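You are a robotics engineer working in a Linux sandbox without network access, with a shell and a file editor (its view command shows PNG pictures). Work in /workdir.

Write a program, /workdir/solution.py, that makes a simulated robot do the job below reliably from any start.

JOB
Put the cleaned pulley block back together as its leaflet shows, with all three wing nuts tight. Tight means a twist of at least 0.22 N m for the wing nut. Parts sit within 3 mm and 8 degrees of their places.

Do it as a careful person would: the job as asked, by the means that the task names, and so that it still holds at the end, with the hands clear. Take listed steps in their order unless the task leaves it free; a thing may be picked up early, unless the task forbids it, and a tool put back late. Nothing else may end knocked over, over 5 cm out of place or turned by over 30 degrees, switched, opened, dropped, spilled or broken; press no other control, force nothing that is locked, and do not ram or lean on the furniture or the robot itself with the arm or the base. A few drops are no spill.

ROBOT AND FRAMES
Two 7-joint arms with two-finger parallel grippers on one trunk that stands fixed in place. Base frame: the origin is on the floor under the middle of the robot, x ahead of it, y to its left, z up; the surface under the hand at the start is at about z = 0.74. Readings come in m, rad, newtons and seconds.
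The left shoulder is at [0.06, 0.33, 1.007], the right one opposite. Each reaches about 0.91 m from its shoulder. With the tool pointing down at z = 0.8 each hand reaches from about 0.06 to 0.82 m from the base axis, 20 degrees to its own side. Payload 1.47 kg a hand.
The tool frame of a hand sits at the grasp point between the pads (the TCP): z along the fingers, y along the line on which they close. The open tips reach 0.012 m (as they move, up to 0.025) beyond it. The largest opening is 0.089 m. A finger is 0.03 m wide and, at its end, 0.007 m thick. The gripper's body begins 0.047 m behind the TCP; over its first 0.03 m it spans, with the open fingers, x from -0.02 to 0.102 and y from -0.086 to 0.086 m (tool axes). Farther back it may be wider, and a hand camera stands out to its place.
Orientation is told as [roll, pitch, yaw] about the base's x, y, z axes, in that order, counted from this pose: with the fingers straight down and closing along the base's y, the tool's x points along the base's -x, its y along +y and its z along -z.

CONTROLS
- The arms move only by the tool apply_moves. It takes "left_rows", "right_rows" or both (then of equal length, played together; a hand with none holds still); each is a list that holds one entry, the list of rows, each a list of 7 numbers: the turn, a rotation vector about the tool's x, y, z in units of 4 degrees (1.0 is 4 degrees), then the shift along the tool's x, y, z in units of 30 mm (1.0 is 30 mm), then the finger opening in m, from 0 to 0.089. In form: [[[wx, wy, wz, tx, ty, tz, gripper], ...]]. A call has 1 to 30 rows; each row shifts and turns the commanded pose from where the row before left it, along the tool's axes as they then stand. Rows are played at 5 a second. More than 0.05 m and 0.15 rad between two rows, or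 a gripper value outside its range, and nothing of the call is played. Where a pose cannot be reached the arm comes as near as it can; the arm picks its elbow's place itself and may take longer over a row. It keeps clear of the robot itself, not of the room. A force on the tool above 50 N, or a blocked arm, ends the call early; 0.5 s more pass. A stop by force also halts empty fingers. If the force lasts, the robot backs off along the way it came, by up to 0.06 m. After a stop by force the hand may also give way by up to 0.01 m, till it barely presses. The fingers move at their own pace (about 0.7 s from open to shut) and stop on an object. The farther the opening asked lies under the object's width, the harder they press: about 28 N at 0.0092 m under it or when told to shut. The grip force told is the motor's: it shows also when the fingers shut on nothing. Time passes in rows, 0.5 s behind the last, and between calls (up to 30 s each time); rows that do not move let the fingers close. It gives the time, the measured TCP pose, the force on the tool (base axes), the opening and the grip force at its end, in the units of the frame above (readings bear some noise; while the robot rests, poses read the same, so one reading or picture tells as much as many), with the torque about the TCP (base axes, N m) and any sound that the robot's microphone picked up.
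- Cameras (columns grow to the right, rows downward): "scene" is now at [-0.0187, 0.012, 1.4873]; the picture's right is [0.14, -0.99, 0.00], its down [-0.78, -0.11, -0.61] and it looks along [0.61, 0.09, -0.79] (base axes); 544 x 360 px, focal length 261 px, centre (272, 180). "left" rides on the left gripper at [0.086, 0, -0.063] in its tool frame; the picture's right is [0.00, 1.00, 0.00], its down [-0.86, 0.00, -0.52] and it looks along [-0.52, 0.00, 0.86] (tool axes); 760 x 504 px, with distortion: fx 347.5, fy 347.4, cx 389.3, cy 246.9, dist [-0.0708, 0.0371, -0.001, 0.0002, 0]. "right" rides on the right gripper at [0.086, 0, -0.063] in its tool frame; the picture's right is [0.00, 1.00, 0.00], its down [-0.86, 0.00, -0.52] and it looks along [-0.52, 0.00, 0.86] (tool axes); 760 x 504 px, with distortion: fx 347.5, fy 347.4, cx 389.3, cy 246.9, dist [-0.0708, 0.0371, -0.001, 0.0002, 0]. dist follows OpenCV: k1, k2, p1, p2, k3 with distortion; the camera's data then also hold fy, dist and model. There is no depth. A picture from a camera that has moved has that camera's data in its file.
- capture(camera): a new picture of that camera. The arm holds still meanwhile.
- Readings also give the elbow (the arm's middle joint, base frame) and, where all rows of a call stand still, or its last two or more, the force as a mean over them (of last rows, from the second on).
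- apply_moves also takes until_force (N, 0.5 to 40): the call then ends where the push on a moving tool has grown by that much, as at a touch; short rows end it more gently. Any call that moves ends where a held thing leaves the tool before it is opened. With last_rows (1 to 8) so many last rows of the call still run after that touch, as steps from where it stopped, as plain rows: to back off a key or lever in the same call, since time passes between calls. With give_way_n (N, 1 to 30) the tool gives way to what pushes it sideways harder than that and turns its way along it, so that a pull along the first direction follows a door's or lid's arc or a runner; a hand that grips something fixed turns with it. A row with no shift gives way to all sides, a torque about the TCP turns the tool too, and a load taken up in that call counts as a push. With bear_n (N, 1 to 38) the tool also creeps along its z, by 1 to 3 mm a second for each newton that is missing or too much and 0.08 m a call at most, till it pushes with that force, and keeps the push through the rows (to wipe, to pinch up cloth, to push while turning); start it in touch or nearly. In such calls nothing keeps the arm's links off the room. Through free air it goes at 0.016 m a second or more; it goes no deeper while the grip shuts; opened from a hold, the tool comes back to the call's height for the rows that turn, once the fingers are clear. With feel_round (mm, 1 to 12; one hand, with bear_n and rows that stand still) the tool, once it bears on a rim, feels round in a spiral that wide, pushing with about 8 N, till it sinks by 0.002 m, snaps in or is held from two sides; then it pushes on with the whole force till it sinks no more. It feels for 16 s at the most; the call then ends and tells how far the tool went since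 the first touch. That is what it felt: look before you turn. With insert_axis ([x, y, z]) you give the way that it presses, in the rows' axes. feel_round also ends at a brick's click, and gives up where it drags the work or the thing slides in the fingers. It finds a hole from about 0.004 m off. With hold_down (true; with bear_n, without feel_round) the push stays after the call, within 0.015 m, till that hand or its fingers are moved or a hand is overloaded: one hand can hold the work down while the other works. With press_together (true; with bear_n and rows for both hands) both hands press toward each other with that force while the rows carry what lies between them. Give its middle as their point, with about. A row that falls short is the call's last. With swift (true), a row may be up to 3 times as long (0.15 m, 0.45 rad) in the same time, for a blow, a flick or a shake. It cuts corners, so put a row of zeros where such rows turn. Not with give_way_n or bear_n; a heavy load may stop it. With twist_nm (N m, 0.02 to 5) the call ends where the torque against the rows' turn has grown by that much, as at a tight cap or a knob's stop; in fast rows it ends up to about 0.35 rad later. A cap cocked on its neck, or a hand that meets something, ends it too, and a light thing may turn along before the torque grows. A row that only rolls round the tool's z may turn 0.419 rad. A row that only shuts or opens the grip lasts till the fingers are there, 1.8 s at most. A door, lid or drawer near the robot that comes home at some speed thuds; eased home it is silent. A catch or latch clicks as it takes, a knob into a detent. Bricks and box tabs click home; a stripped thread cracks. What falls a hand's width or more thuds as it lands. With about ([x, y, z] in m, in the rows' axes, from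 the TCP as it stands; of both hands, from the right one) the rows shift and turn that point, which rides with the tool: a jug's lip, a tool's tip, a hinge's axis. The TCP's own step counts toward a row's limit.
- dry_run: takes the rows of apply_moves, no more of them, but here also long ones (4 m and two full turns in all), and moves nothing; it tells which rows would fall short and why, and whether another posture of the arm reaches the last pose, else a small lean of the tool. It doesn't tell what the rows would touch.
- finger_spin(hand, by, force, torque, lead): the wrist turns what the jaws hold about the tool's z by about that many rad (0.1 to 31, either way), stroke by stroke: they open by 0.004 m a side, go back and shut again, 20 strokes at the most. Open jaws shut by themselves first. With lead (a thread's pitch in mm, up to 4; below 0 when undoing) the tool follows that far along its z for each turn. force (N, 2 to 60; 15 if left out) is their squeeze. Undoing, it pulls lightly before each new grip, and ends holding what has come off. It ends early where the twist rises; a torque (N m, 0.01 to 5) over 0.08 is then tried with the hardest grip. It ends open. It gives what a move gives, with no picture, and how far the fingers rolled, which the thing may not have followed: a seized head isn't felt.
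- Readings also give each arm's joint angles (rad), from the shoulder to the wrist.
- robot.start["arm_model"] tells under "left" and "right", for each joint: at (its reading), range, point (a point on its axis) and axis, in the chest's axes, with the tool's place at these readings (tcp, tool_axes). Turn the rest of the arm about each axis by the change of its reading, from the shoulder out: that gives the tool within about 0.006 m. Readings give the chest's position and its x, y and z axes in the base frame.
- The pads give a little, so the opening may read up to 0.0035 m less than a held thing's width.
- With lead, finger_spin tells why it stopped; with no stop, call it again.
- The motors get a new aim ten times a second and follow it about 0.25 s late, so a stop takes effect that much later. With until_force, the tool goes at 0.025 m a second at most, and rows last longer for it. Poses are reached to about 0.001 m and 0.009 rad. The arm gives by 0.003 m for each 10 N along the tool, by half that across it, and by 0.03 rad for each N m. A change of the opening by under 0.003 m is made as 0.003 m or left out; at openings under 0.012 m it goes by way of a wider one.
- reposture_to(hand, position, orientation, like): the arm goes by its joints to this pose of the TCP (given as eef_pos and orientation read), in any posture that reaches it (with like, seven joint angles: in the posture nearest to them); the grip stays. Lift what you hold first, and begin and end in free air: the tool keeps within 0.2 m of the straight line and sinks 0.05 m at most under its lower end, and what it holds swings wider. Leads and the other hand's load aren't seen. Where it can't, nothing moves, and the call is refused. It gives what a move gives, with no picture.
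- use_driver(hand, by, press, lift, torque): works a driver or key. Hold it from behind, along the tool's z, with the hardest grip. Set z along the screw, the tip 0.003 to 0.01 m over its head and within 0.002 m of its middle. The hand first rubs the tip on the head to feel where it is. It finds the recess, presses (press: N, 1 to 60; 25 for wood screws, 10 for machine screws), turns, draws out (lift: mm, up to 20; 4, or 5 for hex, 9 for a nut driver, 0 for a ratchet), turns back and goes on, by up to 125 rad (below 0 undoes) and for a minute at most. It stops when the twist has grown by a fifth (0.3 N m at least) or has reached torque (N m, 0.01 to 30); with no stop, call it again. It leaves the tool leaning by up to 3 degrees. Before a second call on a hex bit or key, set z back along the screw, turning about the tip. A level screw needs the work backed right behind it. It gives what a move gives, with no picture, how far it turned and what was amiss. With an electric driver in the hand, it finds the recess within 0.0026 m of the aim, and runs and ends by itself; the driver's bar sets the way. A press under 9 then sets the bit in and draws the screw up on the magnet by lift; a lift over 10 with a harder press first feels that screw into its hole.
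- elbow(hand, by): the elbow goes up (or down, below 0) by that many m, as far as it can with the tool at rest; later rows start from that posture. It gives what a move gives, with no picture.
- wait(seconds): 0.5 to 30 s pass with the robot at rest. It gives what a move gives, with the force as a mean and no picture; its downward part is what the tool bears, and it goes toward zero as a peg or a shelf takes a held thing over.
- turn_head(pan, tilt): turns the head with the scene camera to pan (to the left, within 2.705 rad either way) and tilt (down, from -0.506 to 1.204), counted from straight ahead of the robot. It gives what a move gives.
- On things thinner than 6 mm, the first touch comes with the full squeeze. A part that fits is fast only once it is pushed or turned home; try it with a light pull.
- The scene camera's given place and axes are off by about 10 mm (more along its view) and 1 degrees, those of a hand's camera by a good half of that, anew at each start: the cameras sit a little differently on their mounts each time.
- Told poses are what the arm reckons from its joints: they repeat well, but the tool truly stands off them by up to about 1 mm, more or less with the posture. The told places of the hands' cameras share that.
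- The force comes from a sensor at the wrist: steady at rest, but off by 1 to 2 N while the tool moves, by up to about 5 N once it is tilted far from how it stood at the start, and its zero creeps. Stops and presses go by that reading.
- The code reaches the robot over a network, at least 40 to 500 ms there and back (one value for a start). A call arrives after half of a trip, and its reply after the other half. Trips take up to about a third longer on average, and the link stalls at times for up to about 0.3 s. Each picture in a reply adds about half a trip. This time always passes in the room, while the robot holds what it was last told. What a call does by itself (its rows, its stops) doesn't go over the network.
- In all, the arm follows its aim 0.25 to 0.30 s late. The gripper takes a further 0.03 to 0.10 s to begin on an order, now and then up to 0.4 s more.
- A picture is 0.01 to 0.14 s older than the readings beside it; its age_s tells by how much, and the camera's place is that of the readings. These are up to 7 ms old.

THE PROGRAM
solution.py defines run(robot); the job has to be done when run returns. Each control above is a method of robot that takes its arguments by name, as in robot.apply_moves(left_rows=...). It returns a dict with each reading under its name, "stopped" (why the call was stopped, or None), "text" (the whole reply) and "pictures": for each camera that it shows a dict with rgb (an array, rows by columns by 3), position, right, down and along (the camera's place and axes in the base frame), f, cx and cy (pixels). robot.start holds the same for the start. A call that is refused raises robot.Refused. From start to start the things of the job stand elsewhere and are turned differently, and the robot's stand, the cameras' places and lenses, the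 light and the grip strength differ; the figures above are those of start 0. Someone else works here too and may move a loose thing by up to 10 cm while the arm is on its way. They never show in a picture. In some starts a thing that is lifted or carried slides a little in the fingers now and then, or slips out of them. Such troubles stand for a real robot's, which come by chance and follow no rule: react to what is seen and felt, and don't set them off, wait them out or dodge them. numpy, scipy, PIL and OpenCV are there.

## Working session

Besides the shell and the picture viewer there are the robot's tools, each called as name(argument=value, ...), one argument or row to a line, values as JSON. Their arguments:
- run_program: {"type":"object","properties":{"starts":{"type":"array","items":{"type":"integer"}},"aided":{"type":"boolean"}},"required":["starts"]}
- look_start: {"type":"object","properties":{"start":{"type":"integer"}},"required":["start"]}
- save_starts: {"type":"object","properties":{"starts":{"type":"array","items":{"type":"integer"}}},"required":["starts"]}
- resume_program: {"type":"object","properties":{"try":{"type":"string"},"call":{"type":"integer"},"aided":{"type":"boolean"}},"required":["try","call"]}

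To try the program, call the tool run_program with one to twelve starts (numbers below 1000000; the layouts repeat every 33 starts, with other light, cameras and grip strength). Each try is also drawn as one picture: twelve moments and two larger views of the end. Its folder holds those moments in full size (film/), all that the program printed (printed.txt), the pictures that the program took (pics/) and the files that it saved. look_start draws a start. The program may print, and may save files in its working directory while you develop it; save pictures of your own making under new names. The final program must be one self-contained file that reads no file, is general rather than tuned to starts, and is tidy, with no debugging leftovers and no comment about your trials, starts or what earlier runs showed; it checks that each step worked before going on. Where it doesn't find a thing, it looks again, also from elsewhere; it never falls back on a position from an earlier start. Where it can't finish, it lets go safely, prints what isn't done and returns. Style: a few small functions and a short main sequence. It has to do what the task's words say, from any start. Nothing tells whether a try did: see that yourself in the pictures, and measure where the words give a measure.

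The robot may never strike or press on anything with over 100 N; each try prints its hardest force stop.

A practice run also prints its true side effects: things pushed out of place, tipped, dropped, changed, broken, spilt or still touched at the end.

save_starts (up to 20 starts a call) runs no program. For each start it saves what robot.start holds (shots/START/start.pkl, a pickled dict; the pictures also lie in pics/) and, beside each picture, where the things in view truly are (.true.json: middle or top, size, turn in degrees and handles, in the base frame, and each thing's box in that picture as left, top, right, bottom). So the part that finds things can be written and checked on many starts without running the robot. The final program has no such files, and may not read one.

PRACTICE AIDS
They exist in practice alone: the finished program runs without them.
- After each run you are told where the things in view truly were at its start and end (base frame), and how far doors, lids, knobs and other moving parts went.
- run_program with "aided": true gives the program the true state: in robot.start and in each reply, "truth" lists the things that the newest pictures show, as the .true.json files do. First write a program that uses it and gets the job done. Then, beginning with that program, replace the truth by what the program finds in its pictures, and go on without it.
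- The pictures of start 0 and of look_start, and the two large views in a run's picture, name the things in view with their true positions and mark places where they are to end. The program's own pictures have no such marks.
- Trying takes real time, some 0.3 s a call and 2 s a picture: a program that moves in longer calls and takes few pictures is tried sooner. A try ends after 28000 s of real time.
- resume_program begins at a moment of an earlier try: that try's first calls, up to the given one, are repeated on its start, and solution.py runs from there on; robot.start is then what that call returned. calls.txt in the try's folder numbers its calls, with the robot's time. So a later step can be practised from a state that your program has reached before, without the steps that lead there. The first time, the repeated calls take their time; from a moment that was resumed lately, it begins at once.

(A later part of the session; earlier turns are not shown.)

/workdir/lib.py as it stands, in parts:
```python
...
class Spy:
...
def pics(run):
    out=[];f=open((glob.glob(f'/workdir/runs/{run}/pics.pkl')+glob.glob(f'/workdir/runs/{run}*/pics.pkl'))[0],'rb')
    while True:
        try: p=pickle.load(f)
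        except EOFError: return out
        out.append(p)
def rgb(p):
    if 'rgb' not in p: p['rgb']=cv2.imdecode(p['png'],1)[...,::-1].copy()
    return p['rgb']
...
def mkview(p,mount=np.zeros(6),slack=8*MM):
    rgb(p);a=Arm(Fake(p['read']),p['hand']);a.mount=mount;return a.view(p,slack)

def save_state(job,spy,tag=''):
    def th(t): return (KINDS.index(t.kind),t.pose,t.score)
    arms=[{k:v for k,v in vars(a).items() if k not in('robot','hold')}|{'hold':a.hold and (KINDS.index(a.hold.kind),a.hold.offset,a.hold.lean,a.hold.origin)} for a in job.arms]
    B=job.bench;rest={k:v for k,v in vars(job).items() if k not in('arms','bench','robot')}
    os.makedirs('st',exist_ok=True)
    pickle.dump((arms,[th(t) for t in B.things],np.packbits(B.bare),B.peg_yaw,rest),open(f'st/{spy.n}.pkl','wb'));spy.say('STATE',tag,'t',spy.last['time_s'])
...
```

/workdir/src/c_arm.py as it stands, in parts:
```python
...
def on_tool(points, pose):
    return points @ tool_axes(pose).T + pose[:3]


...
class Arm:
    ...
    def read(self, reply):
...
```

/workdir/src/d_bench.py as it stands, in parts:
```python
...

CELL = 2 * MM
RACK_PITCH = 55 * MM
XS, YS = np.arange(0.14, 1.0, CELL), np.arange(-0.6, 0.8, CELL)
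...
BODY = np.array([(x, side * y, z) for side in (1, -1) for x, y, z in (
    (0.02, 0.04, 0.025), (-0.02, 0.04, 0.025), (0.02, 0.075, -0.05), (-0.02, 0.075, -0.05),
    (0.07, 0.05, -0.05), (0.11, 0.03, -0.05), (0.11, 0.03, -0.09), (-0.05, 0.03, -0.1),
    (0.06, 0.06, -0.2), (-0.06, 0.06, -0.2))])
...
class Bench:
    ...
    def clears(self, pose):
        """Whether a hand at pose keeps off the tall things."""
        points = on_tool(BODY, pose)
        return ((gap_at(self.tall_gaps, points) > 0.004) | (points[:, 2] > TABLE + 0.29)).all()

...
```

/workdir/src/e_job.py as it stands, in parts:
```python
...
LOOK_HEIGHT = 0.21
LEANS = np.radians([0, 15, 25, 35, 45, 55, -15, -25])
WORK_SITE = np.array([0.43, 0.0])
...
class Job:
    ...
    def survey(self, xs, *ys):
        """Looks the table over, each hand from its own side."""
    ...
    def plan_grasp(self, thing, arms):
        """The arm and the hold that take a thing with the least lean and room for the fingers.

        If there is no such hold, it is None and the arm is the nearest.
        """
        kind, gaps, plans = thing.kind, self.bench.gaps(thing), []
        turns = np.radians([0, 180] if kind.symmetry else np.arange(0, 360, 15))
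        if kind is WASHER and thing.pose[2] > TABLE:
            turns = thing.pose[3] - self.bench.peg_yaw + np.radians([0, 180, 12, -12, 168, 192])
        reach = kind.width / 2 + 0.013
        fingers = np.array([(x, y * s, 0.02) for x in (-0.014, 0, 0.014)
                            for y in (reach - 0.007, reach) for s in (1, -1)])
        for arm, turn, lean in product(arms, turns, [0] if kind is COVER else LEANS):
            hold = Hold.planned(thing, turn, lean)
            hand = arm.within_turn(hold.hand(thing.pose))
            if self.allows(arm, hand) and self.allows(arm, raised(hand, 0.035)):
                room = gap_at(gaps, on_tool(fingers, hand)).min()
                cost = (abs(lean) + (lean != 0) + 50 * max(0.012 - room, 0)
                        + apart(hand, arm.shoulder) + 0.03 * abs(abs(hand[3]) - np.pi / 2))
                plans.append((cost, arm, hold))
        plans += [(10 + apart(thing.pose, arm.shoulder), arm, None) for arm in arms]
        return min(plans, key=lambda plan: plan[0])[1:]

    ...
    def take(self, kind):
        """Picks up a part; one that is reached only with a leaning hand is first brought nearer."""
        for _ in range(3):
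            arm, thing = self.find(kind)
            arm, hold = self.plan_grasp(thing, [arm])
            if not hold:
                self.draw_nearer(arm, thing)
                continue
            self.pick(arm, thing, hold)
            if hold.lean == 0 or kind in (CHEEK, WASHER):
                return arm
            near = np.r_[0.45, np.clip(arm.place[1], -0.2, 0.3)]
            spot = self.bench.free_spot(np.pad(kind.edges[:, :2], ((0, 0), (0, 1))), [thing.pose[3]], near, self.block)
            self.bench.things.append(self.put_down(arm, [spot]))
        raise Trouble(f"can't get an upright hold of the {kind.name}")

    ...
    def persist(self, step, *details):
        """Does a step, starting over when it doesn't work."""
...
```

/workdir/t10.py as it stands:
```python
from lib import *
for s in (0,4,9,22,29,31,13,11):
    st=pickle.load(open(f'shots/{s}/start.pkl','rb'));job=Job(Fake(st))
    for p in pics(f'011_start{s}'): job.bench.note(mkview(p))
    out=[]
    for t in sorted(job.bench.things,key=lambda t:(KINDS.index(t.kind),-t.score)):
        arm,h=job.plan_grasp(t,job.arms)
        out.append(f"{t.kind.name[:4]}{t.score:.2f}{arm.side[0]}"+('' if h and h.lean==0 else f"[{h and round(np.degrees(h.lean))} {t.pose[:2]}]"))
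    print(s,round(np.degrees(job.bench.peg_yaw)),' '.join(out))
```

View /workdir/v/a.png

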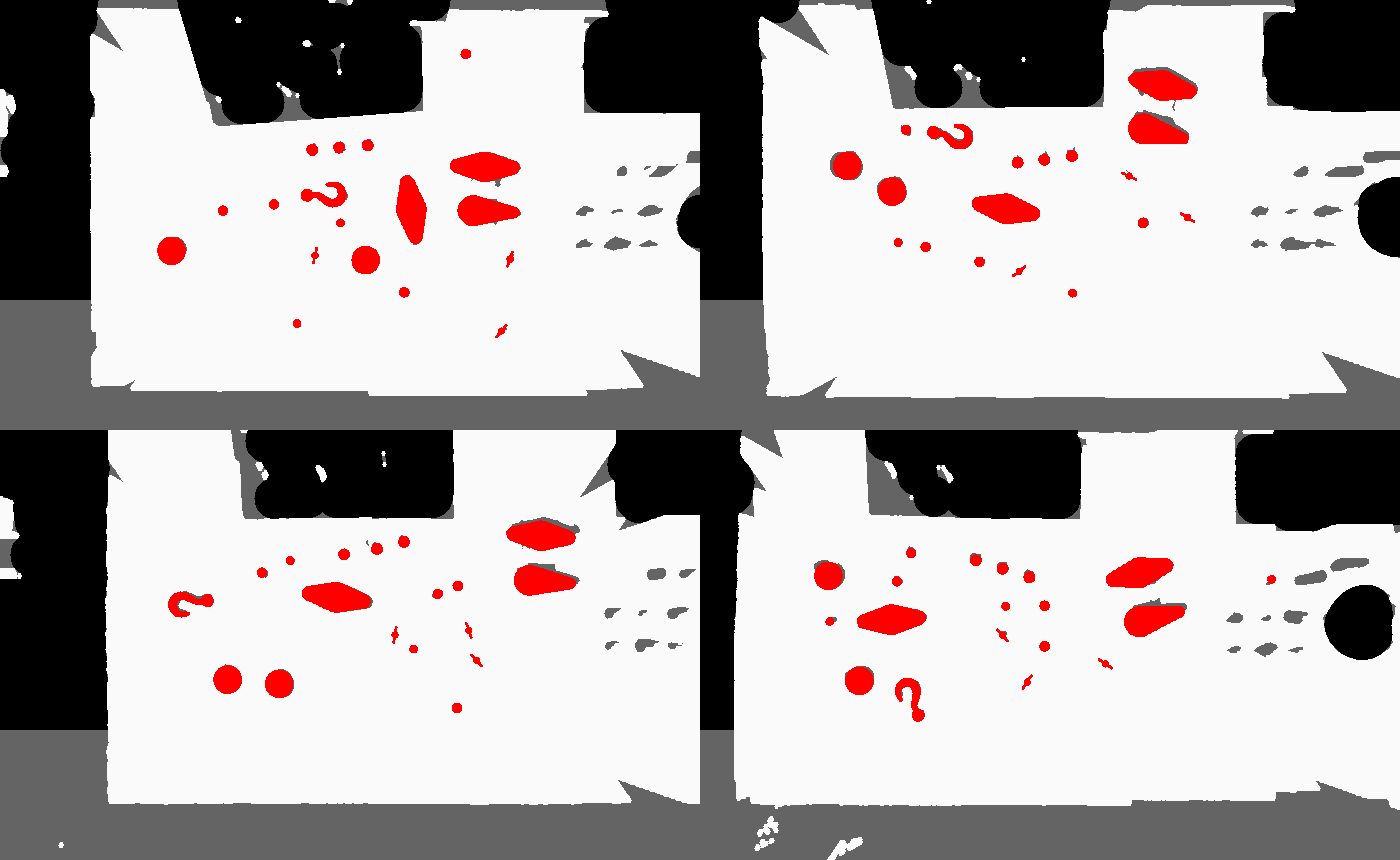

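View /workdir/v/b.png

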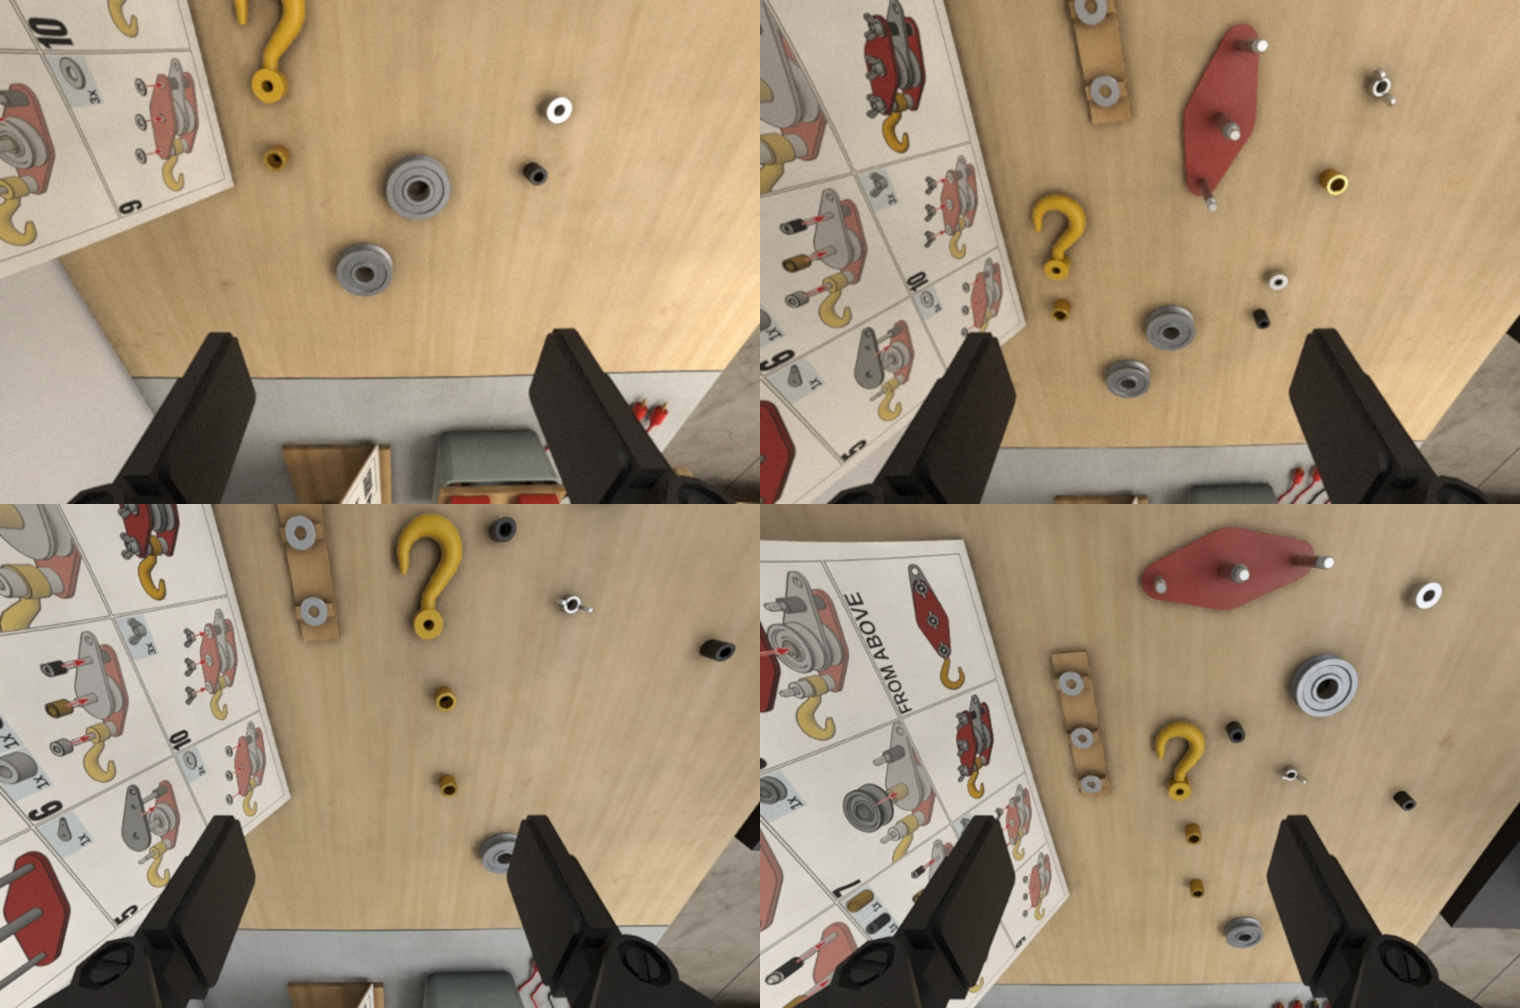

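```bash
cd /workdir && cat > t12.py <<'E'
from lib import *
sift=cv2.SIFT_create()
def rays(v,uv):
    K=np.array([[v.focal[0],0,v.middle[0]],[0,v.focal[1],v.middle[1]],[0,0,1]])
    n=cv2.undistortPoints(uv[:,None].astype(np.float64),K,np.array(v.distortion))[:,0]
    d=np.c_[n,np.ones(len(n))]@v.axes.T;return d/np.linalg.norm(d,axis=1,keepdims=True)
for s in (0,4,9,22,29,31,13,11):
    P=pics(f'011_start{s}');pts=[]
    for i,j in ((1,2),(2,5),(0,1),(2,3),(4,5)):
        a,b=mkview(P[i]),mkview(P[j])
        k1,d1=sift.detectAndCompute(rgb(P[i]),None);k2,d2=sift.detectAndCompute(rgb(P[j]),None)
        m=[x for x,y in cv2.BFMatcher().knnMatch(d1,d2,k=2) if x.distance<0.75*y.distance]
        r1=rays(a,np.array([k1[x.queryIdx].pt for x in m]));r2=rays(b,np.array([k2[x.trainIdx].pt for x in m]))
        for u,w in zip(r1,r2):
            t=np.linalg.lstsq(np.c_[u,-w],b.eye-a.eye,rcond=None)[0];p,q=a.eye+t[0]*u,b.eye+t[1]*w
            if np.linalg.norm(p-q)<0.002 and p[2]>0.77 and 0.72<p[0]<1 and 0<p[1]<0.5: pts.append(p)
    pts=np.array(pts)
    f=least_squares(lambda x:pts[:,0]-x[0]-x[1]*(pts[:,2]-0.74)-x[2]*(pts[:,1]-0.2),[0.8,0,0],loss='cauchy',f_scale=0.003)
    print(s,len(pts),f.x.round(3).tolist(),round(np.degrees(np.arctan(f.x[1])),1),pts[:,2].max().round(3))
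E
python3 t12.py
```

```text
0 28 [0.765, 0.509, -0.078] 27.0 0.849
4 9 [0.808, 0.567, -0.037] 29.6 0.827
9 19 [0.775, 0.582, -0.004] 30.2 0.85
22 27 [0.831, 0.522, 0.0] 27.6 0.858
29 20 [0.83, 0.607, -0.007] 31.2 0.868
31 47 [0.763, 0.567, -0.086] 29.6 0.872
13 11 [0.828, 0.549, -0.011] 28.8 0.816
11 9 [0.82, 0.605, -0.007] 31.2 0.864
```

```bash
cd /workdir && python3 - <<'E'
s=open('src/d_bench.py').read()
s=s.replace('''        """Whether a hand at pose keeps off the tall things."""
        points = on_tool(BODY, pose)
''','''        """Whether a hand at pose keeps off the tall things, which are leaflets that lean back."""
        points = on_tool(BODY, pose)
        points[:, 0] -= 0.4 * (points[:, 2] - TABLE)
''')
s=s.replace("CELL = 2 * MM\n","CELL = 2 * MM\n")
open('src/d_bench.py','w').write(s)
E
python3 t10.py
cat > solution.py <<'E'
import sys; sys.path.insert(0,'/workdir')
from lib import *
def run(robot):
    spy=Spy(robot);job=Job(spy)
    try:
        job.survey(*SWEEPS[0]);save_state(job,spy,'survey')
        job.persist(job.set_up_block);save_state(job,spy,'block')
        for step in LEAFLET:
            job.persist(job.fit,*step);save_state(job,spy,step[0].name)
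    except Trouble as t: print('FAILED',t)
E
```

```text
0 5 chee0.94r coll0.98r coll0.92r[45 [ 0.89 -0.13]] spac0.95l spac0.93l bush0.88l bush0.87l shea0.95l shea0.93l hook0.97l midd0.97r cove0.92r wash0.98l wash0.97l wash0.96l wing0.88l wing0.84r wing0.82l
4 15 chee0.91l coll0.98r coll0.95r spac0.96r spac0.94l bush0.89r bush0.86l shea0.96l shea0.93l hook0.94l midd0.95r cove0.88r[None [ 0.79 -0.28]] wash0.97l[-15 [0.76 0.05]] wash0.96r[25 [ 0.78 -0.01]] wash0.94l[-15 [0.75 0.11]] wing0.90r wing0.90r wing0.89l
9 6 chee0.92l coll0.96l coll0.95r spac0.94l spac0.94l bush0.88l bush0.86l shea0.94l shea0.91l hook0.92l midd0.95r[15 [ 0.74 -0.09]] cove0.68r[None [ 0.83 -0.13]] wash0.98l wash0.96l wash0.95l wing0.90l wing0.89r wing0.88r
22 1 chee0.92l coll0.99l coll0.94l spac0.96l spac0.95r[15 [ 0.72 -0.03]] bush0.91l[-25 [0.79 0.14]] bush0.87l shea0.96l shea0.91l hook0.95l midd0.89r cove0.64r[None [ 0.84 -0.14]] wash0.97l wash0.96l wash0.95l wing0.91r wing0.90r wing0.86l
29 7 chee0.81r coll0.98r coll0.92r[35 [ 0.85 -0.08]] spac0.95l spac0.93l bush0.92l[15 [0.75 0.05]] bush0.91l shea0.95l shea0.95l hook0.90l midd0.95r cove0.91r[None [ 0.79 -0.06]] wash0.97l wash0.96l wash0.95l wing0.88l wing0.86r wing0.81l
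31 7 chee0.78l coll0.98r coll0.90r[45 [ 0.88 -0.08]] spac0.95l spac0.93l bush0.88l bush0.87l shea0.97l shea0.97l hook0.93l midd0.95r cove0.86r[None [ 0.76 -0.14]] wash0.98l wash0.97l wash0.95l wing0.91l wing0.90l wing0.87r
13 181 chee0.90l coll0.98r coll0.96r spac0.95l spac0.95l bush0.94l bush0.89l shea0.96l shea0.93l hook0.92r[25 [ 0.8  -0.11]] midd0.94r cove0.90r wash0.97l wash0.97l[-15 [0.73 0.01]] wash0.96l[-15 [0.73 0.07]] wing0.90r wing0.85l wing0.85l
11 -17 chee0.93l coll0.95l coll0.94l spac0.94l spac0.91l spac0.82r bush0.89l bush0.87l shea0.92l shea0.90l hook0.96l midd0.86r cove0.79r wash0.98l wash0.97l wash0.96l wing0.91l wing0.90r wing0.88l
```

```bash
cd /workdir && python3 - <<'E'
s=open('src/e_job.py').read()
s=s.replace("[0, 15, 25, 35, 45, 55, -15, -25]","[0, 15, 25, 35, 45, 55, -15]")
s=s.replace("product(arms, turns, [0] if kind is COVER else LEANS):","product(arms, turns, LEANS[:3] if kind is COVER else LEANS):")
s=s.replace("kind in (CHEEK, WASHER):","kind in (CHEEK, MIDDLE, COVER, WASHER):")
open('src/e_job.py','w').write(s)
E
python3 t10.py | tr ' ' '\n' | grep -A2 '\[[0-9N-]' | tr '\n' ' '
```

```text
coll0.92r[45 [ 0.89 -- cove0.88r[None [ 0.79 -- wash0.97l[-15 [0.76 0.05]] wash0.96r[25 [ 0.78 -- wash0.94l[-15 [0.75 0.11]] wing0.90r -- midd0.95r[15 [ 0.74 -- cove0.68r[None [ 0.83 -- spac0.95r[15 [ 0.72 -- bush0.91l[25 [0.79 0.14]] bush0.87l -- cove0.64r[None [ 0.84 -- coll0.92r[35 [ 0.85 -- bush0.92l[15 [0.75 0.05]] bush0.91l -- cove0.91r[None [ 0.79 -- coll0.90r[45 [ 0.88 -- cove0.86r[15 [ 0.76 -- hook0.92r[25 [ 0.8 -- wash0.97l[-15 [0.73 0.01]] wash0.96l[-15 [0.73 0.07]] wing0.90r 
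```

run_program(
  starts=[0,4,9,22,13],
)

```text
start 0: the program ran to its end; ended at 1203 s after 540 calls; force stops 0; side effects: none; picture: runs/012_start0/film.png
truly, at the start (base frame, m): red pinned cheek plate middle [0.574, -0.028, 0.77], turned -172.0 degrees; grooved sheave middle [0.493, 0.456, 0.748], turned -153.0 degrees; brass bush middle [0.572, 0.35, 0.749], turned -41.0 degrees; tall black spacer middle [0.343, 0.203, 0.749], turned -127.0 degrees; short silver collar middle [0.891, -0.135, 0.746], turned 176.0 degrees; grooved sheave middle [0.474, 0.067, 0.748], turned 86.0 degrees; brass bush middle [0.584, 0.25, 0.749], turned -171.0 degrees; tall black spacer middle [0.551, 0.115, 0.749], turned -68.0 degrees; short silver collar middle [0.408, -0.012, 0.746], turned -39.0 degrees; yellow hook middle [0.604, 0.15, 0.748], turned 93.0 degrees; grey middle plate middle [0.576, -0.183, 0.756], turned -93.0 degrees; red cover plate middle [0.667, -0.174, 0.756], turned -93.0 degrees; wide washer middle [0.696, 0.172, 0.756], turned -85.0 degrees; wide washer middle [0.7, 0.118, 0.756], turned -85.0 degrees; wide washer middle [0.705, 0.063, 0.756], turned -85.0 degrees; wing nut middle [0.484, 0.167, 0.749], turned 167.0 degrees
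truly, at the end (base frame, m): red pinned cheek plate middle [0.425, -0.071, 0.77], turned 0.0 degrees; grooved sheave middle [0.494, 0.456, 0.763], turned -154.0 degrees; brass bush middle [0.494, 0.456, 0.749], turned -135.0 degrees; yellow hook middle [0.514, -0.071, 0.764], turned -178.0 degrees; grey middle plate middle [0.394, -0.071, 0.765], turned -180.0 degrees; red cover plate middle [0.667, -0.174, 0.756], turned -93.0 degrees; red banana plug middle [0.385, 0.716, 0.747], turned 176.0 degrees; red banana plug middle [0.352, 0.708, 0.747], turned 176.0 degrees; black banana plug middle [0.319, 0.711, 0.747], turned 176.0 degrees; rusty size twenty-four socket middle [0.515, -0.435, 0.758], turned -90.0 degrees; rusty size fourteen socket middle [0.515, -0.5, 0.753], turned -90.0 degrees; rusty size seventeen socket middle [0.515, -0.37, 0.754], turned -90.0 degrees; rusty size twelve socket middle [0.58, -0.435, 0.752], turned -90.0 degrees; rusty size twenty-two socket middle [0.58, -0.5, 0.756], turned -90.0 degrees; rusty size nineteen socket middle [0.58, -0.37, 0.755], turned -90.0 degrees; long grey tube middle [0.66, -0.52, 0.762], turned -90.0 degrees
FAILED no sheave is to be seen

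start 4: the program ran to its end; ended at 1146 s after 476 calls; force stops 0; side effects: none; picture: runs/012_start4/film.png
truly, at the start (base frame, m): red pinned cheek plate middle [0.659, 0.122, 0.77], turned 82.0 degrees; grooved sheave middle [0.486, 0.238, 0.748], turned -81.0 degrees; brass bush middle [0.668, -0.067, 0.749], turned -88.0 degrees; tall black spacer middle [0.73, 0.216, 0.749], turned 161.0 degrees; short silver collar middle [0.442, -0.105, 0.746], turned -141.0 degrees; grooved sheave middle [0.494, 0.343, 0.748], turned -170.0 degrees; brass bush middle [0.707, 0.271, 0.749], turned 23.0 degrees; tall black spacer middle [0.557, -0.019, 0.749], turned -116.0 degrees; short silver collar middle [0.684, -0.109, 0.746], turned -145.0 degrees; yellow hook middle [0.648, 0.413, 0.748], turned -78.0 degrees; grey middle plate middle [0.694, -0.28, 0.756], turned -93.0 degrees; red cover plate middle [0.784, -0.273, 0.756], turned -93.0 degrees; wide washer middle [0.742, 0.107, 0.756], turned -75.0 degrees; wide washer middle [0.757, 0.054, 0.756], turned -75.0 degrees; wide washer middle [0.772, 0.001, 0.756], turned -75.0 degrees; wing nut middle [0.596, -0.131, 0.749], turned -163.0 degrees
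truly, at the end (base frame, m): red pinned cheek plate middle [0.43, 0.0, 0.77], turned 179.0 degrees; grooved sheave middle [0.485, 0.239, 0.764], turned -80.0 degrees; short silver collar middle [0.375, 0.002, 0.78], turned 129.0 degrees; grooved sheave middle [0.43, 0.0, 0.753], turned -82.0 degrees; brass bush middle [0.486, 0.239, 0.749], turned 22.0 degrees; yellow hook middle [0.342, 0.003, 0.763], turned -1.0 degrees; grey middle plate middle [0.462, 0.0, 0.765], turned -2.0 degrees; red cover plate middle [0.784, -0.273, 0.756], turned -93.0 degrees; wing nut middle [0.535, -0.145, 0.749], turned -138.0 degrees; rusty size seventeen socket middle [0.565, -0.42, 0.754], turned -90.0 degrees; rusty size twenty-four socket middle [0.565, -0.485, 0.758], turned -90.0 degrees; rusty size fourteen socket middle [0.565, -0.55, 0.753], turned -90.0 degrees; rusty size nineteen socket middle [0.63, -0.42, 0.755], turned -90.0 degrees; rusty size twelve socket middle [0.63, -0.485, 0.752], turned -90.0 degrees; rusty size twenty-two socket middle [0.63, -0.55, 0.756], turned -90.0 degrees; washer rest middle [0.757, 0.054, 0.747], turned -75.0 degrees
FAILED no sheave is to be seen

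start 9: the program ran to its end; ended at 427 s after 173 calls; force stops 0; side effects: pb bush1 is still touched; picture: runs/012_start9/film.png
truly, at the start (base frame, m): red pinned cheek plate middle [0.581, 0.186, 0.77], turned 79.0 degrees; grooved sheave middle [0.667, 0.502, 0.748], turned 113.0 degrees; brass bush middle [0.475, 0.238, 0.749], turned -151.0 degrees; tall black spacer middle [0.513, 0.401, 0.749], turned 14.0 degrees; short silver collar middle [0.505, 0.348, 0.746], turned -165.0 degrees; grooved sheave middle [0.616, 0.414, 0.748], turned -90.0 degrees; brass bush middle [0.736, 0.385, 0.749], turned 150.0 degrees; tall black spacer middle [0.412, 0.053, 0.749], turned 20.0 degrees; short silver collar middle [0.556, -0.092, 0.746], turned -101.0 degrees; yellow hook middle [0.727, 0.294, 0.748], turned 82.0 degrees; grey middle plate middle [0.734, -0.121, 0.756], turned -102.0 degrees; red cover plate middle [0.825, -0.128, 0.756], turned -102.0 degrees; wide washer middle [0.673, 0.163, 0.756], turned -83.0 degrees; wide washer middle [0.679, 0.108, 0.756], turned -83.0 degrees; wide washer middle [0.685, 0.054, 0.756], turned -83.0 degrees; wing nut middle [0.648, -0.063, 0.749], turned -114.0 degrees
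truly, at the end (base frame, m): red pinned cheek plate middle [0.431, -0.009, 0.77], turned 179.0 degrees; grooved sheave middle [0.667, 0.502, 0.748], turned 113.0 degrees; grooved sheave middle [0.432, -0.009, 0.753], turned -1.0 degrees; brass bush middle [0.739, 0.385, 0.749], turned 150.0 degrees; yellow hook middle [0.698, 0.343, 0.748], turned 71.0 degrees; grey middle plate middle [0.734, -0.121, 0.756], turned -102.0 degrees; red cover plate middle [0.825, -0.128, 0.756], turned -102.0 degrees; wing nut middle [0.563, -0.178, 0.749], turned -121.0 degrees; pulley block leaflet middle [0.88, 0.201, 0.873], turned -89.0 degrees; washer rest middle [0.679, 0.108, 0.747], turned -83.0 degrees; rusty size fourteen socket middle [0.515, -0.45, 0.753], turned -90.0 degrees; rusty size twenty-four socket middle [0.515, -0.385, 0.758], turned -90.0 degrees; rusty size seventeen socket middle [0.515, -0.32, 0.754], turned -90.0 degrees; rusty size twenty-two socket middle [0.58, -0.45, 0.756], turned -90.0 degrees; rusty size twelve socket middle [0.58, -0.385, 0.752], turned -90.0 degrees; rusty size nineteen socket middle [0.58, -0.32, 0.755], turned -90.0 degrees
FAILED the fingers have met something over the hook

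start 22: the program ran to its end; ended at 400 s after 201 calls; force stops 0; side effects: none; picture: runs/012_start22/film.png
truly, at the start (base frame, m): red pinned cheek plate middle [0.6, 0.207, 0.77], turned -93.0 degrees; grooved sheave middle [0.675, 0.505, 0.748], turned 53.0 degrees; brass bush middle [0.406, 0.219, 0.749], turned -173.0 degrees; tall black spacer middle [0.509, 0.121, 0.749], turned 141.0 degrees; short silver collar middle [0.444, 0.04, 0.746], turned 82.0 degrees; grooved sheave middle [0.639, 0.048, 0.748], turned -125.0 degrees; brass bush middle [0.795, 0.134, 0.749], turned -155.0 degrees; tall black spacer middle [0.722, -0.033, 0.749], turned -47.0 degrees; short silver collar middle [0.55, 0.063, 0.746], turned 30.0 degrees; yellow hook middle [0.629, 0.395, 0.748], turned -130.0 degrees; grey middle plate middle [0.746, -0.164, 0.756], turned -82.0 degrees; red cover plate middle [0.834, -0.139, 0.756], turned -82.0 degrees; wide washer middle [0.735, 0.19, 0.756], turned -90.0 degrees; wide washer middle [0.735, 0.135, 0.756], turned -90.0 degrees; wide washer middle [0.735, 0.08, 0.756], turned -90.0 degrees; wing nut middle [0.672, 0.251, 0.749], turned 48.0 degrees
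truly, at the end (base frame, m): red pinned cheek plate middle [0.431, -0.021, 0.77], turned -1.0 degrees; grooved sheave middle [0.675, 0.505, 0.748], turned 53.0 degrees; grooved sheave middle [0.639, 0.048, 0.748], turned -125.0 degrees; yellow hook middle [0.629, 0.395, 0.748], turned -130.0 degrees; grey middle plate middle [0.746, -0.164, 0.756], turned -82.0 degrees; red cover plate middle [0.834, -0.139, 0.756], turned -82.0 degrees; rusty size seventeen socket middle [0.565, -0.32, 0.754], turned -90.0 degrees; rusty size twenty-four socket middle [0.565, -0.385, 0.758], turned -90.0 degrees; rusty size fourteen socket middle [0.565, -0.45, 0.753], turned -90.0 degrees; rusty size nineteen socket middle [0.63, -0.32, 0.755], turned -90.0 degrees; rusty size twelve socket middle [0.63, -0.385, 0.752], turned -90.0 degrees; rusty size twenty-two socket middle [0.63, -0.45, 0.756], turned -90.0 degrees; red banana plug middle [0.402, 0.758, 0.747], turned 176.0 degrees; black banana plug middle [0.369, 0.761, 0.747], turned 176.0 degrees; red banana plug middle [0.435, 0.766, 0.747], turned 176.0 degrees; red banana plug middle [0.336, 0.756, 0.747], turned 176.0 degrees
FAILED no collar is to be seen

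start 13: the program ran to its end; ended at 1026 s after 495 calls; force stops 0; side effects: none; picture: runs/012_start13/film.png
truly, at the start (base frame, m): red pinned cheek plate middle [0.439, 0.006, 0.77], turned 1.0 degrees; grooved sheave middle [0.472, 0.295, 0.748], turned -48.0 degrees; brass bush middle [0.647, 0.213, 0.749], turned -158.0 degrees; tall black spacer middle [0.545, 0.013, 0.749], turned -48.0 degrees; short silver collar middle [0.587, -0.074, 0.746], turned -73.0 degrees; grooved sheave middle [0.561, 0.172, 0.748], turned 41.0 degrees; brass bush middle [0.666, 0.154, 0.749], turned -94.0 degrees; tall black spacer middle [0.717, 0.29, 0.749], turned 134.0 degrees; short silver collar middle [0.668, -0.049, 0.746], turned 171.0 degrees; yellow hook middle [0.763, -0.102, 0.748], turned 5.0 degrees; grey middle plate middle [0.679, -0.26, 0.756], turned -90.0 degrees; red cover plate middle [0.769, -0.248, 0.756], turned -90.0 degrees; wide washer middle [0.737, 0.124, 0.756], turned -95.0 degrees; wide washer middle [0.732, 0.069, 0.756], turned -95.0 degrees; wide washer middle [0.726, 0.014, 0.756], turned -95.0 degrees; wing nut middle [0.634, 0.082, 0.749], turned -152.0 degrees
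truly, at the end (base frame, m): red pinned cheek plate middle [0.431, 0.003, 0.77], turned 91.0 degrees; grooved sheave middle [0.471, 0.296, 0.763], turned -48.0 degrees; brass bush middle [0.471, 0.296, 0.749], turned -157.0 degrees; yellow hook middle [0.43, 0.091, 0.764], turned -88.0 degrees; grey middle plate middle [0.432, -0.029, 0.765], turned -89.0 degrees; red cover plate middle [0.769, -0.248, 0.756], turned -90.0 degrees; rusty size seventeen socket middle [0.565, -0.42, 0.754], turned -90.0 degrees; rusty size twenty-four socket middle [0.565, -0.485, 0.758], turned -90.0 degrees; rusty size fourteen socket middle [0.565, -0.55, 0.753], turned -90.0 degrees; red banana plug middle [0.402, 0.658, 0.747], turned 176.0 degrees; red banana plug middle [0.435, 0.666, 0.747], turned 176.0 degrees; black banana plug middle [0.369, 0.661, 0.747], turned 176.0 degrees; rusty size nineteen socket middle [0.63, -0.42, 0.755], turned -90.0 degrees; red banana plug middle [0.336, 0.656, 0.747], turned 176.0 degrees; rusty size twelve socket middle [0.63, -0.485, 0.752], turned -90.0 degrees; rusty size twenty-two socket middle [0.63, -0.55, 0.756], turned -90.0 degrees
FAILED no sheave is to be seen
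```

```bash
cd /workdir && ./lg 012_start0 | cut -c1-210 | head -120
```

```text
[22] survey [('collar', 414.0, -9.0, np.float64(0.98)), ('sheave', 479.0, 67.0, np.float64(0.95)), ('cheek plate', 581.0, -24.0, np.float64(0.94)), ('washer', 708.0, 63.0, np.float64(0.96)), ('hook', 609.0, 185
[22] STATE survey t 49.9
[24] locate cheek plate 0.74 0.93 0.95 [570.05 -27.48 740.     7.87] True
[26] hover cheek plate right 0.0 0.95 [ 0.   -1.72  0.    0.  ]
[28] gripped 0.012 [-0.19  0.28  0.23 -0.25  0.11]
[55] mount right [  3.14  -0.44  -0.72 -15.93  -5.48  -7.56] [425.79 -69.7  740.     0.5 ]
[73] mount left [ 1.44  3.57 -7.09  8.02 10.31  1.31] [426.88 -69.5  740.     0.66]
[73] STATE block t 177.0
[77] locate collar 0.74 0.99 0.99 [407.56 -11.33 740.     0.  ] True
[81] hover collar right 0.0 0.99 [0.  1.2 0.  0. ]
[83] gripped 0.0196 [-0.02  0.37  0.23  0.1   0.11]
[86] block [-0.74 -0.64  0.   -0.08] 0.94 0.81
[86] in hand [-1.21 -0.59  0.    0.  ] 0.71 [-0.77 -0.12  0.    0.  ] 0.84
[90] seat collar stopped in row 13 (right hand): the force on the tool changed by as much as was asked; the commanded pose now lies on the row's line, as far along as the tool got [ 0.11  0.35 -0.31 -0.14  0.17
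[93] on 0.84 [0. 0. 0. 0.]
[93] STATE collar t 223.7
[96] locate spacer 0.74 0.97 1.0 [551.84 115.5  740.     0.  ] True
[100] hover spacer left 0.0 0.99 [0. 0. 0. 0.]
[102] gripped 0.0156 [-0.26 -1.03  0.89  0.31 -0.11]
[106] block [ 1.22  0.38  0.   -0.11] 0.96 0.93
[106] in hand [0.01 0.6  0.   0.  ] 0.59 [-0.11  0.62  0.    0.  ] 0.53
[110] seat spacer stopped in row 13 (left hand): the force on the tool changed by as much as was asked; the commanded pose now lies on the row's line, as far along as the tool got [-0.6  -0.01 -0.11 -0.09  0.11
[113] on 0.84 [0. 0. 0. 0.]
[113] STATE spacer t 272.0
[115] locate bush 0.74 0.97 1.0 [584.45 251.19 740.     0.  ] True
[117] hover bush left 0.0 0.96 [ 0.  -0.6  0.   0. ]
[119] gripped 0.0188 [-0.77  0.37 -1.08  0.01  0.11]
[122] block [-0.1  -0.24  0.    0.14] 0.95 0.94
[122] in hand [-0.6 -1.2  0.   0. ] 0.53 [-1.05 -1.23  0.    0.  ] 0.48
[126] seat bush stopped in row 13 (left hand): the force on the tool changed by as much as was asked; the commanded pose now lies on the row's line, as far along as the tool got [ 0.03 -0.44  1.12  0.12  0.11] 
[129] on 0.83 [0. 0. 0. 0.]
[129] STATE bush t 308.1
[131] locate sheave 0.74 0.99 1.0 [475.44  67.71 740.     0.  ] True
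[133] hover sheave left 0.0 0.98 [ 0.   -0.69  0.    0.  ]
[135] gripped 0.056 [-0.33 -0.1   0.23  0.01 -0.  ]
[138] block [-0.04 -0.42  0.   -0.04] 0.96 0.87
[138] in hand [-0.   -0.69  0.    0.  ] 0.78 [-0.41 -0.31  0.    0.  ] 0.77
[142] seat sheave stopped in row 13 (left hand): the force on the tool changed by as much as was asked; the commanded pose now lies on the row's line, as far along as the tool got [ 0.66  0.23  0.49  0.05 -0.11
[145] on 0.91 [0. 0. 0. 0.]
[145] STATE sheave t 344.3
[147] locate hook 0.74 0.98 0.7 [603.92 183.49 740.   -88.17] True
[151] hover hook left 0.0 0.97 [0. 0. 0. 0.]
[153] gripped 0.024 [-0.14 -0.4  -0.2  -0.04  0.29]
[156] block [-0.27  0.14  0.    0.05] 0.93 0.9
[156] in hand [-0.02 -1.96  0.   -2.15] 0.72 [ 0.13 -0.14  0.    0.37] 0.43
[160] seat hook stopped in row 10 (left hand): the force on the tool changed by as much as was asked; the commanded pose now lies on the row's line, as far along as the tool got [-0.59 -0.55  0.39 -0.07 -0.11] 
[163] on 0.89 [0. 0. 0. 0.]
[163] STATE hook t 383.9
[166] locate middle plate 0.754 0.99 0.98 [ 577.5  -150.65  754.    -92.86] True
[166] locate middle plate 0.74 0.87 0.26 [ 579.14 -152.5   740.    -94.88] True
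[168] hover middle plate right 0.0 0.99 [0. 0. 0. 0.]
[170] gripped 0.0596 [ 0.13  0.63  0.67 -0.13 -0.11]
[173] block [-1.56 -0.85  0.   -0.39] 0.94 0.9
[173] in hand [0. 0. 0. 0.] 0.84 [-0.66  0.01  0.   -0.12] 0.73
[177] seat middle plate stopped in row 8 (right hand): the force on the tool changed by as much as was asked; the commanded pose now lies on the row's line, as far along as the tool got [ 0.41 -0.09 -0.2  -0.1 
[180] on 0.88 [2. 0. 0. 0.]
[180] STATE middle plate t 422.1
[182] locate collar 0.74 0.99 0.91 [ 890.98 -134.6   740.      0.  ] True
[184] hover collar right 45.0 0.99 [0. 0. 0. 0.]
[186] gripped 0.02 [0.39 0.65 0.16 0.11 0.09]
[193] locate collar 0.74 0.99 0.93 [ 399.08 -280.63  740.     -0.34] True
[195] hover collar right 0.0 0.99 [0.  0.6 0.  0. ]
[197] gripped 0.02 [ 0.75  0.66  0.03 -0.07  0.11]
[200] block [ 0.05 -0.03  0.    0.14] 0.83 0.69
[200] in hand [0.01 0.6  0.   0.  ] 0.72 [0.03 0.24 0.   0.  ] 0.82
[204] seat collar stopped in row 6 (right hand): the force on the tool changed by as much as was asked; the commanded pose now lies on the row's line, as far along as the tool got [0.36 0.11 0.49 0.03 0.  ] [0.
[207] on 0.78 [0. 0. 0. 0.]
[207] STATE collar t 486.8
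[212] locate spacer 0.74 0.96 1.0 [344.26 203.73 740.     0.  ] True
[214] hover spacer left -14.999999999999998 0.98 [0. 0. 0. 0.]
[216] gripped 0.016 [-0.12  0.15 -0.26 -0.1  -0.18]
[223] locate spacer 0.74 0.97 1.0 [440.29 224.18 740.     0.11] True
[225] hover spacer left 0.0 0.98 [ 0.  -0.6  0.   0. ]
[227] gripped 0.016 [ 0.05 -0.51 -0.07  0.01  0.11]
[230] block [ 1.05  0.35  0.   -0.27] 0.86 0.73
[230] in hand [-0.6  0.6  0.   0. ] 0.59 [-0.57  0.19  0.    0.  ] 0.53
[233] seat spacer stopped in row 4 (left hand): the force on the tool changed by as much as was asked; the commanded pose now lies on the row's line, as far along as the tool got [ 0.02 -0.38 32.53 -0.29  0.  ]
[233] TROUBLE the spacer has not gone down on its pin
[241] locate spacer 0.74 0.97 1.0 [441.66 224.21 740.     0.  ] True
[243] hover spacer left 0.0 0.98 [0. 0. 0. 0.]
[245] gripped 0.0156 [-0.55 -0.2   0.02  0.13  0.  ]
[248] block [-0.12 -0.08  0.    0.01] 0.88 0.69
[248] in hand [-0.  -0.6  0.   0. ] 0.57 [ 0.01 -0.97  0.    0.  ] 0.53
[252] seat spacer stopped in row 8 (left hand): the force on the tool changed by as much as was asked; the commanded pose now lies on the row's line, as far along as the tool got [-0.36  0.12 -0.25  0.11 -0.11]
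[255] on 0.94 [-0.6  0.6  0.   0. ]
[255] STATE spacer t 596.6
[257] locate bush 0.74 0.96 1.0 [572.38 350.92 740.     0.  ] True
[259] hover bush left 0.0 0.96 [0. 0. 0. 0.]
[261] gripped 0.0188 [ 0.46 -0.13  0.05  0.01  0.  ]
[263] TROUBLE the left arm has not got where it was sent
[267] locate bush 0.74 0.11 0.08 [588.66 361.12 740.     0.  ] True
[269] locate bush 0.74 0.96 1.0 [602.89 360.68 740.     0.  ] True
[271] hover bush left 0.0 0.95 [0. 0. 0. 0.]
[273] gripped 0.0184 [ 0.26  0.2  -0.26 -0.1   0.  ]
[276] block [-0.13  0.33  0.   -0.05] 0.84 0.74
[276] in hand [-2.4 -0.6  0.   0. ] 0.44 [-1.6  -0.53  0.    0.  ] 0.55
[280] seat bush stopped in row 7 (left hand): the force on the tool changed by as much as was asked; the commanded pose now lies on the row's line, as far along as the tool got [ 0.06 -0.08  2.82  0.05  0.29] [
[283] on 0.92 [0. 0. 0. 0.]
[283] STATE bush t 652.1
[285] locate sheave 0.74 0.99 1.0 [493.45 456.81 740.     0.  ] True
[287] hover sheave left 0.0 0.98 [ 0.   -0.69  0.    0.  ]
[289] gripped 0.056 [ 0.09 -0.18  0.32  0.13 -0.11]
[292] block [-0.01 -0.08  0.    0.02] 0.91 0.88
[292] in hand [-0.69 -0.69  0.    0.  ] 0.71 [-0.82 -0.26  0.    0.  ] 0.71
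[296] seat sheave stopped in row 6 (left hand): the force on the tool changed by as much as was asked; the commanded pose now lies on the row's line, as far along as the tool got [-0.13 -0.01 14.77  0.03  0.23]
[296] TROUBLE the sheave has not gone down on its pin
[304] locate sheave 0.74 0.75 0.19 [494.4  456.51 740.    -0.06] True
[325] survey [('washer', 708.0, 63.0, np.float64(0.96)), ('cover plate', 666.0, -174.0, np.float64(0.96)), ('wing nut', 482.0, -225.0, np.float64(0.9)), ('wing nut', 337.0, -208.0, np.float64(0.87)), ('wing nut
[328] locate sheave 0.74 0.74 0.17 [493.61 455.81 740.     0.  ] True
[361] survey [('cover plate', 666.0, -174.0, np.float64(0.96)), ('wing nut', 482.0, -225.0, np.float64(0.9)), ('wing nut', 337.0, -208.0, np.float64(0.87)), ('wing nut', 485.0, 168.0, np.float64(0.9)), ('washer
[364] locate sheave 0.74 0.73 0.15 [494.71 456.06 740.     0.  ] True
[364] TROUBLE no sheave is to be seen
[385] survey [('cover plate', 666.0, -174.0, np.float64(0.96)), ('wing nut', 482.0, -225.0, np.float64(0.9)), ('wing nut', 337.0, -208.0, np.float64(0.87)), ('washer', 706.0, 63.0, np.float64(0.98)), ('washer',
[388] locate sheave 0.74 0.74 0.16 [494.28 455.71 740.     0.  ] True
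[419] survey [('cover plate', 666.0, -174.0, np.float64(0.96)), ('wing nut', 482.0, -225.0, np.float64(0.9)), ('wing nut', 337.0, -208.0, np.float64(0.87)), ('washer', 701.0, 118.0, np.float64(0.98)), ('washer'
[422] locate sheave 0.74 0.74 0.13 [493.96 456.45 740.     0.  ] True
[422] TROUBLE no sheave is to be seen
[443] survey [('cover plate', 666.0, -174.0, np.float64(0.96)), ('wing nut', 482.0, -225.0, np.float64(0.9)), ('wing nut', 337.0, -208.0, np.float64(0.87)), ('washer', 701.0, 118.0, np.float64(0.98)), ('washer'
[446] locate sheave 0.74 0.76 0.15 [493.81 455.95 740.     0.  ] True
[477] survey [('cover plate', 666.0, -174.0, np.float64(0.96)), ('wing nut', 482.0, -225.0, np.float64(0.9)), ('wing nut', 337.0, -208.0, np.float64(0.87)), ('washer', 701.0, 118.0, np.float64(0.98)), ('washer'
```

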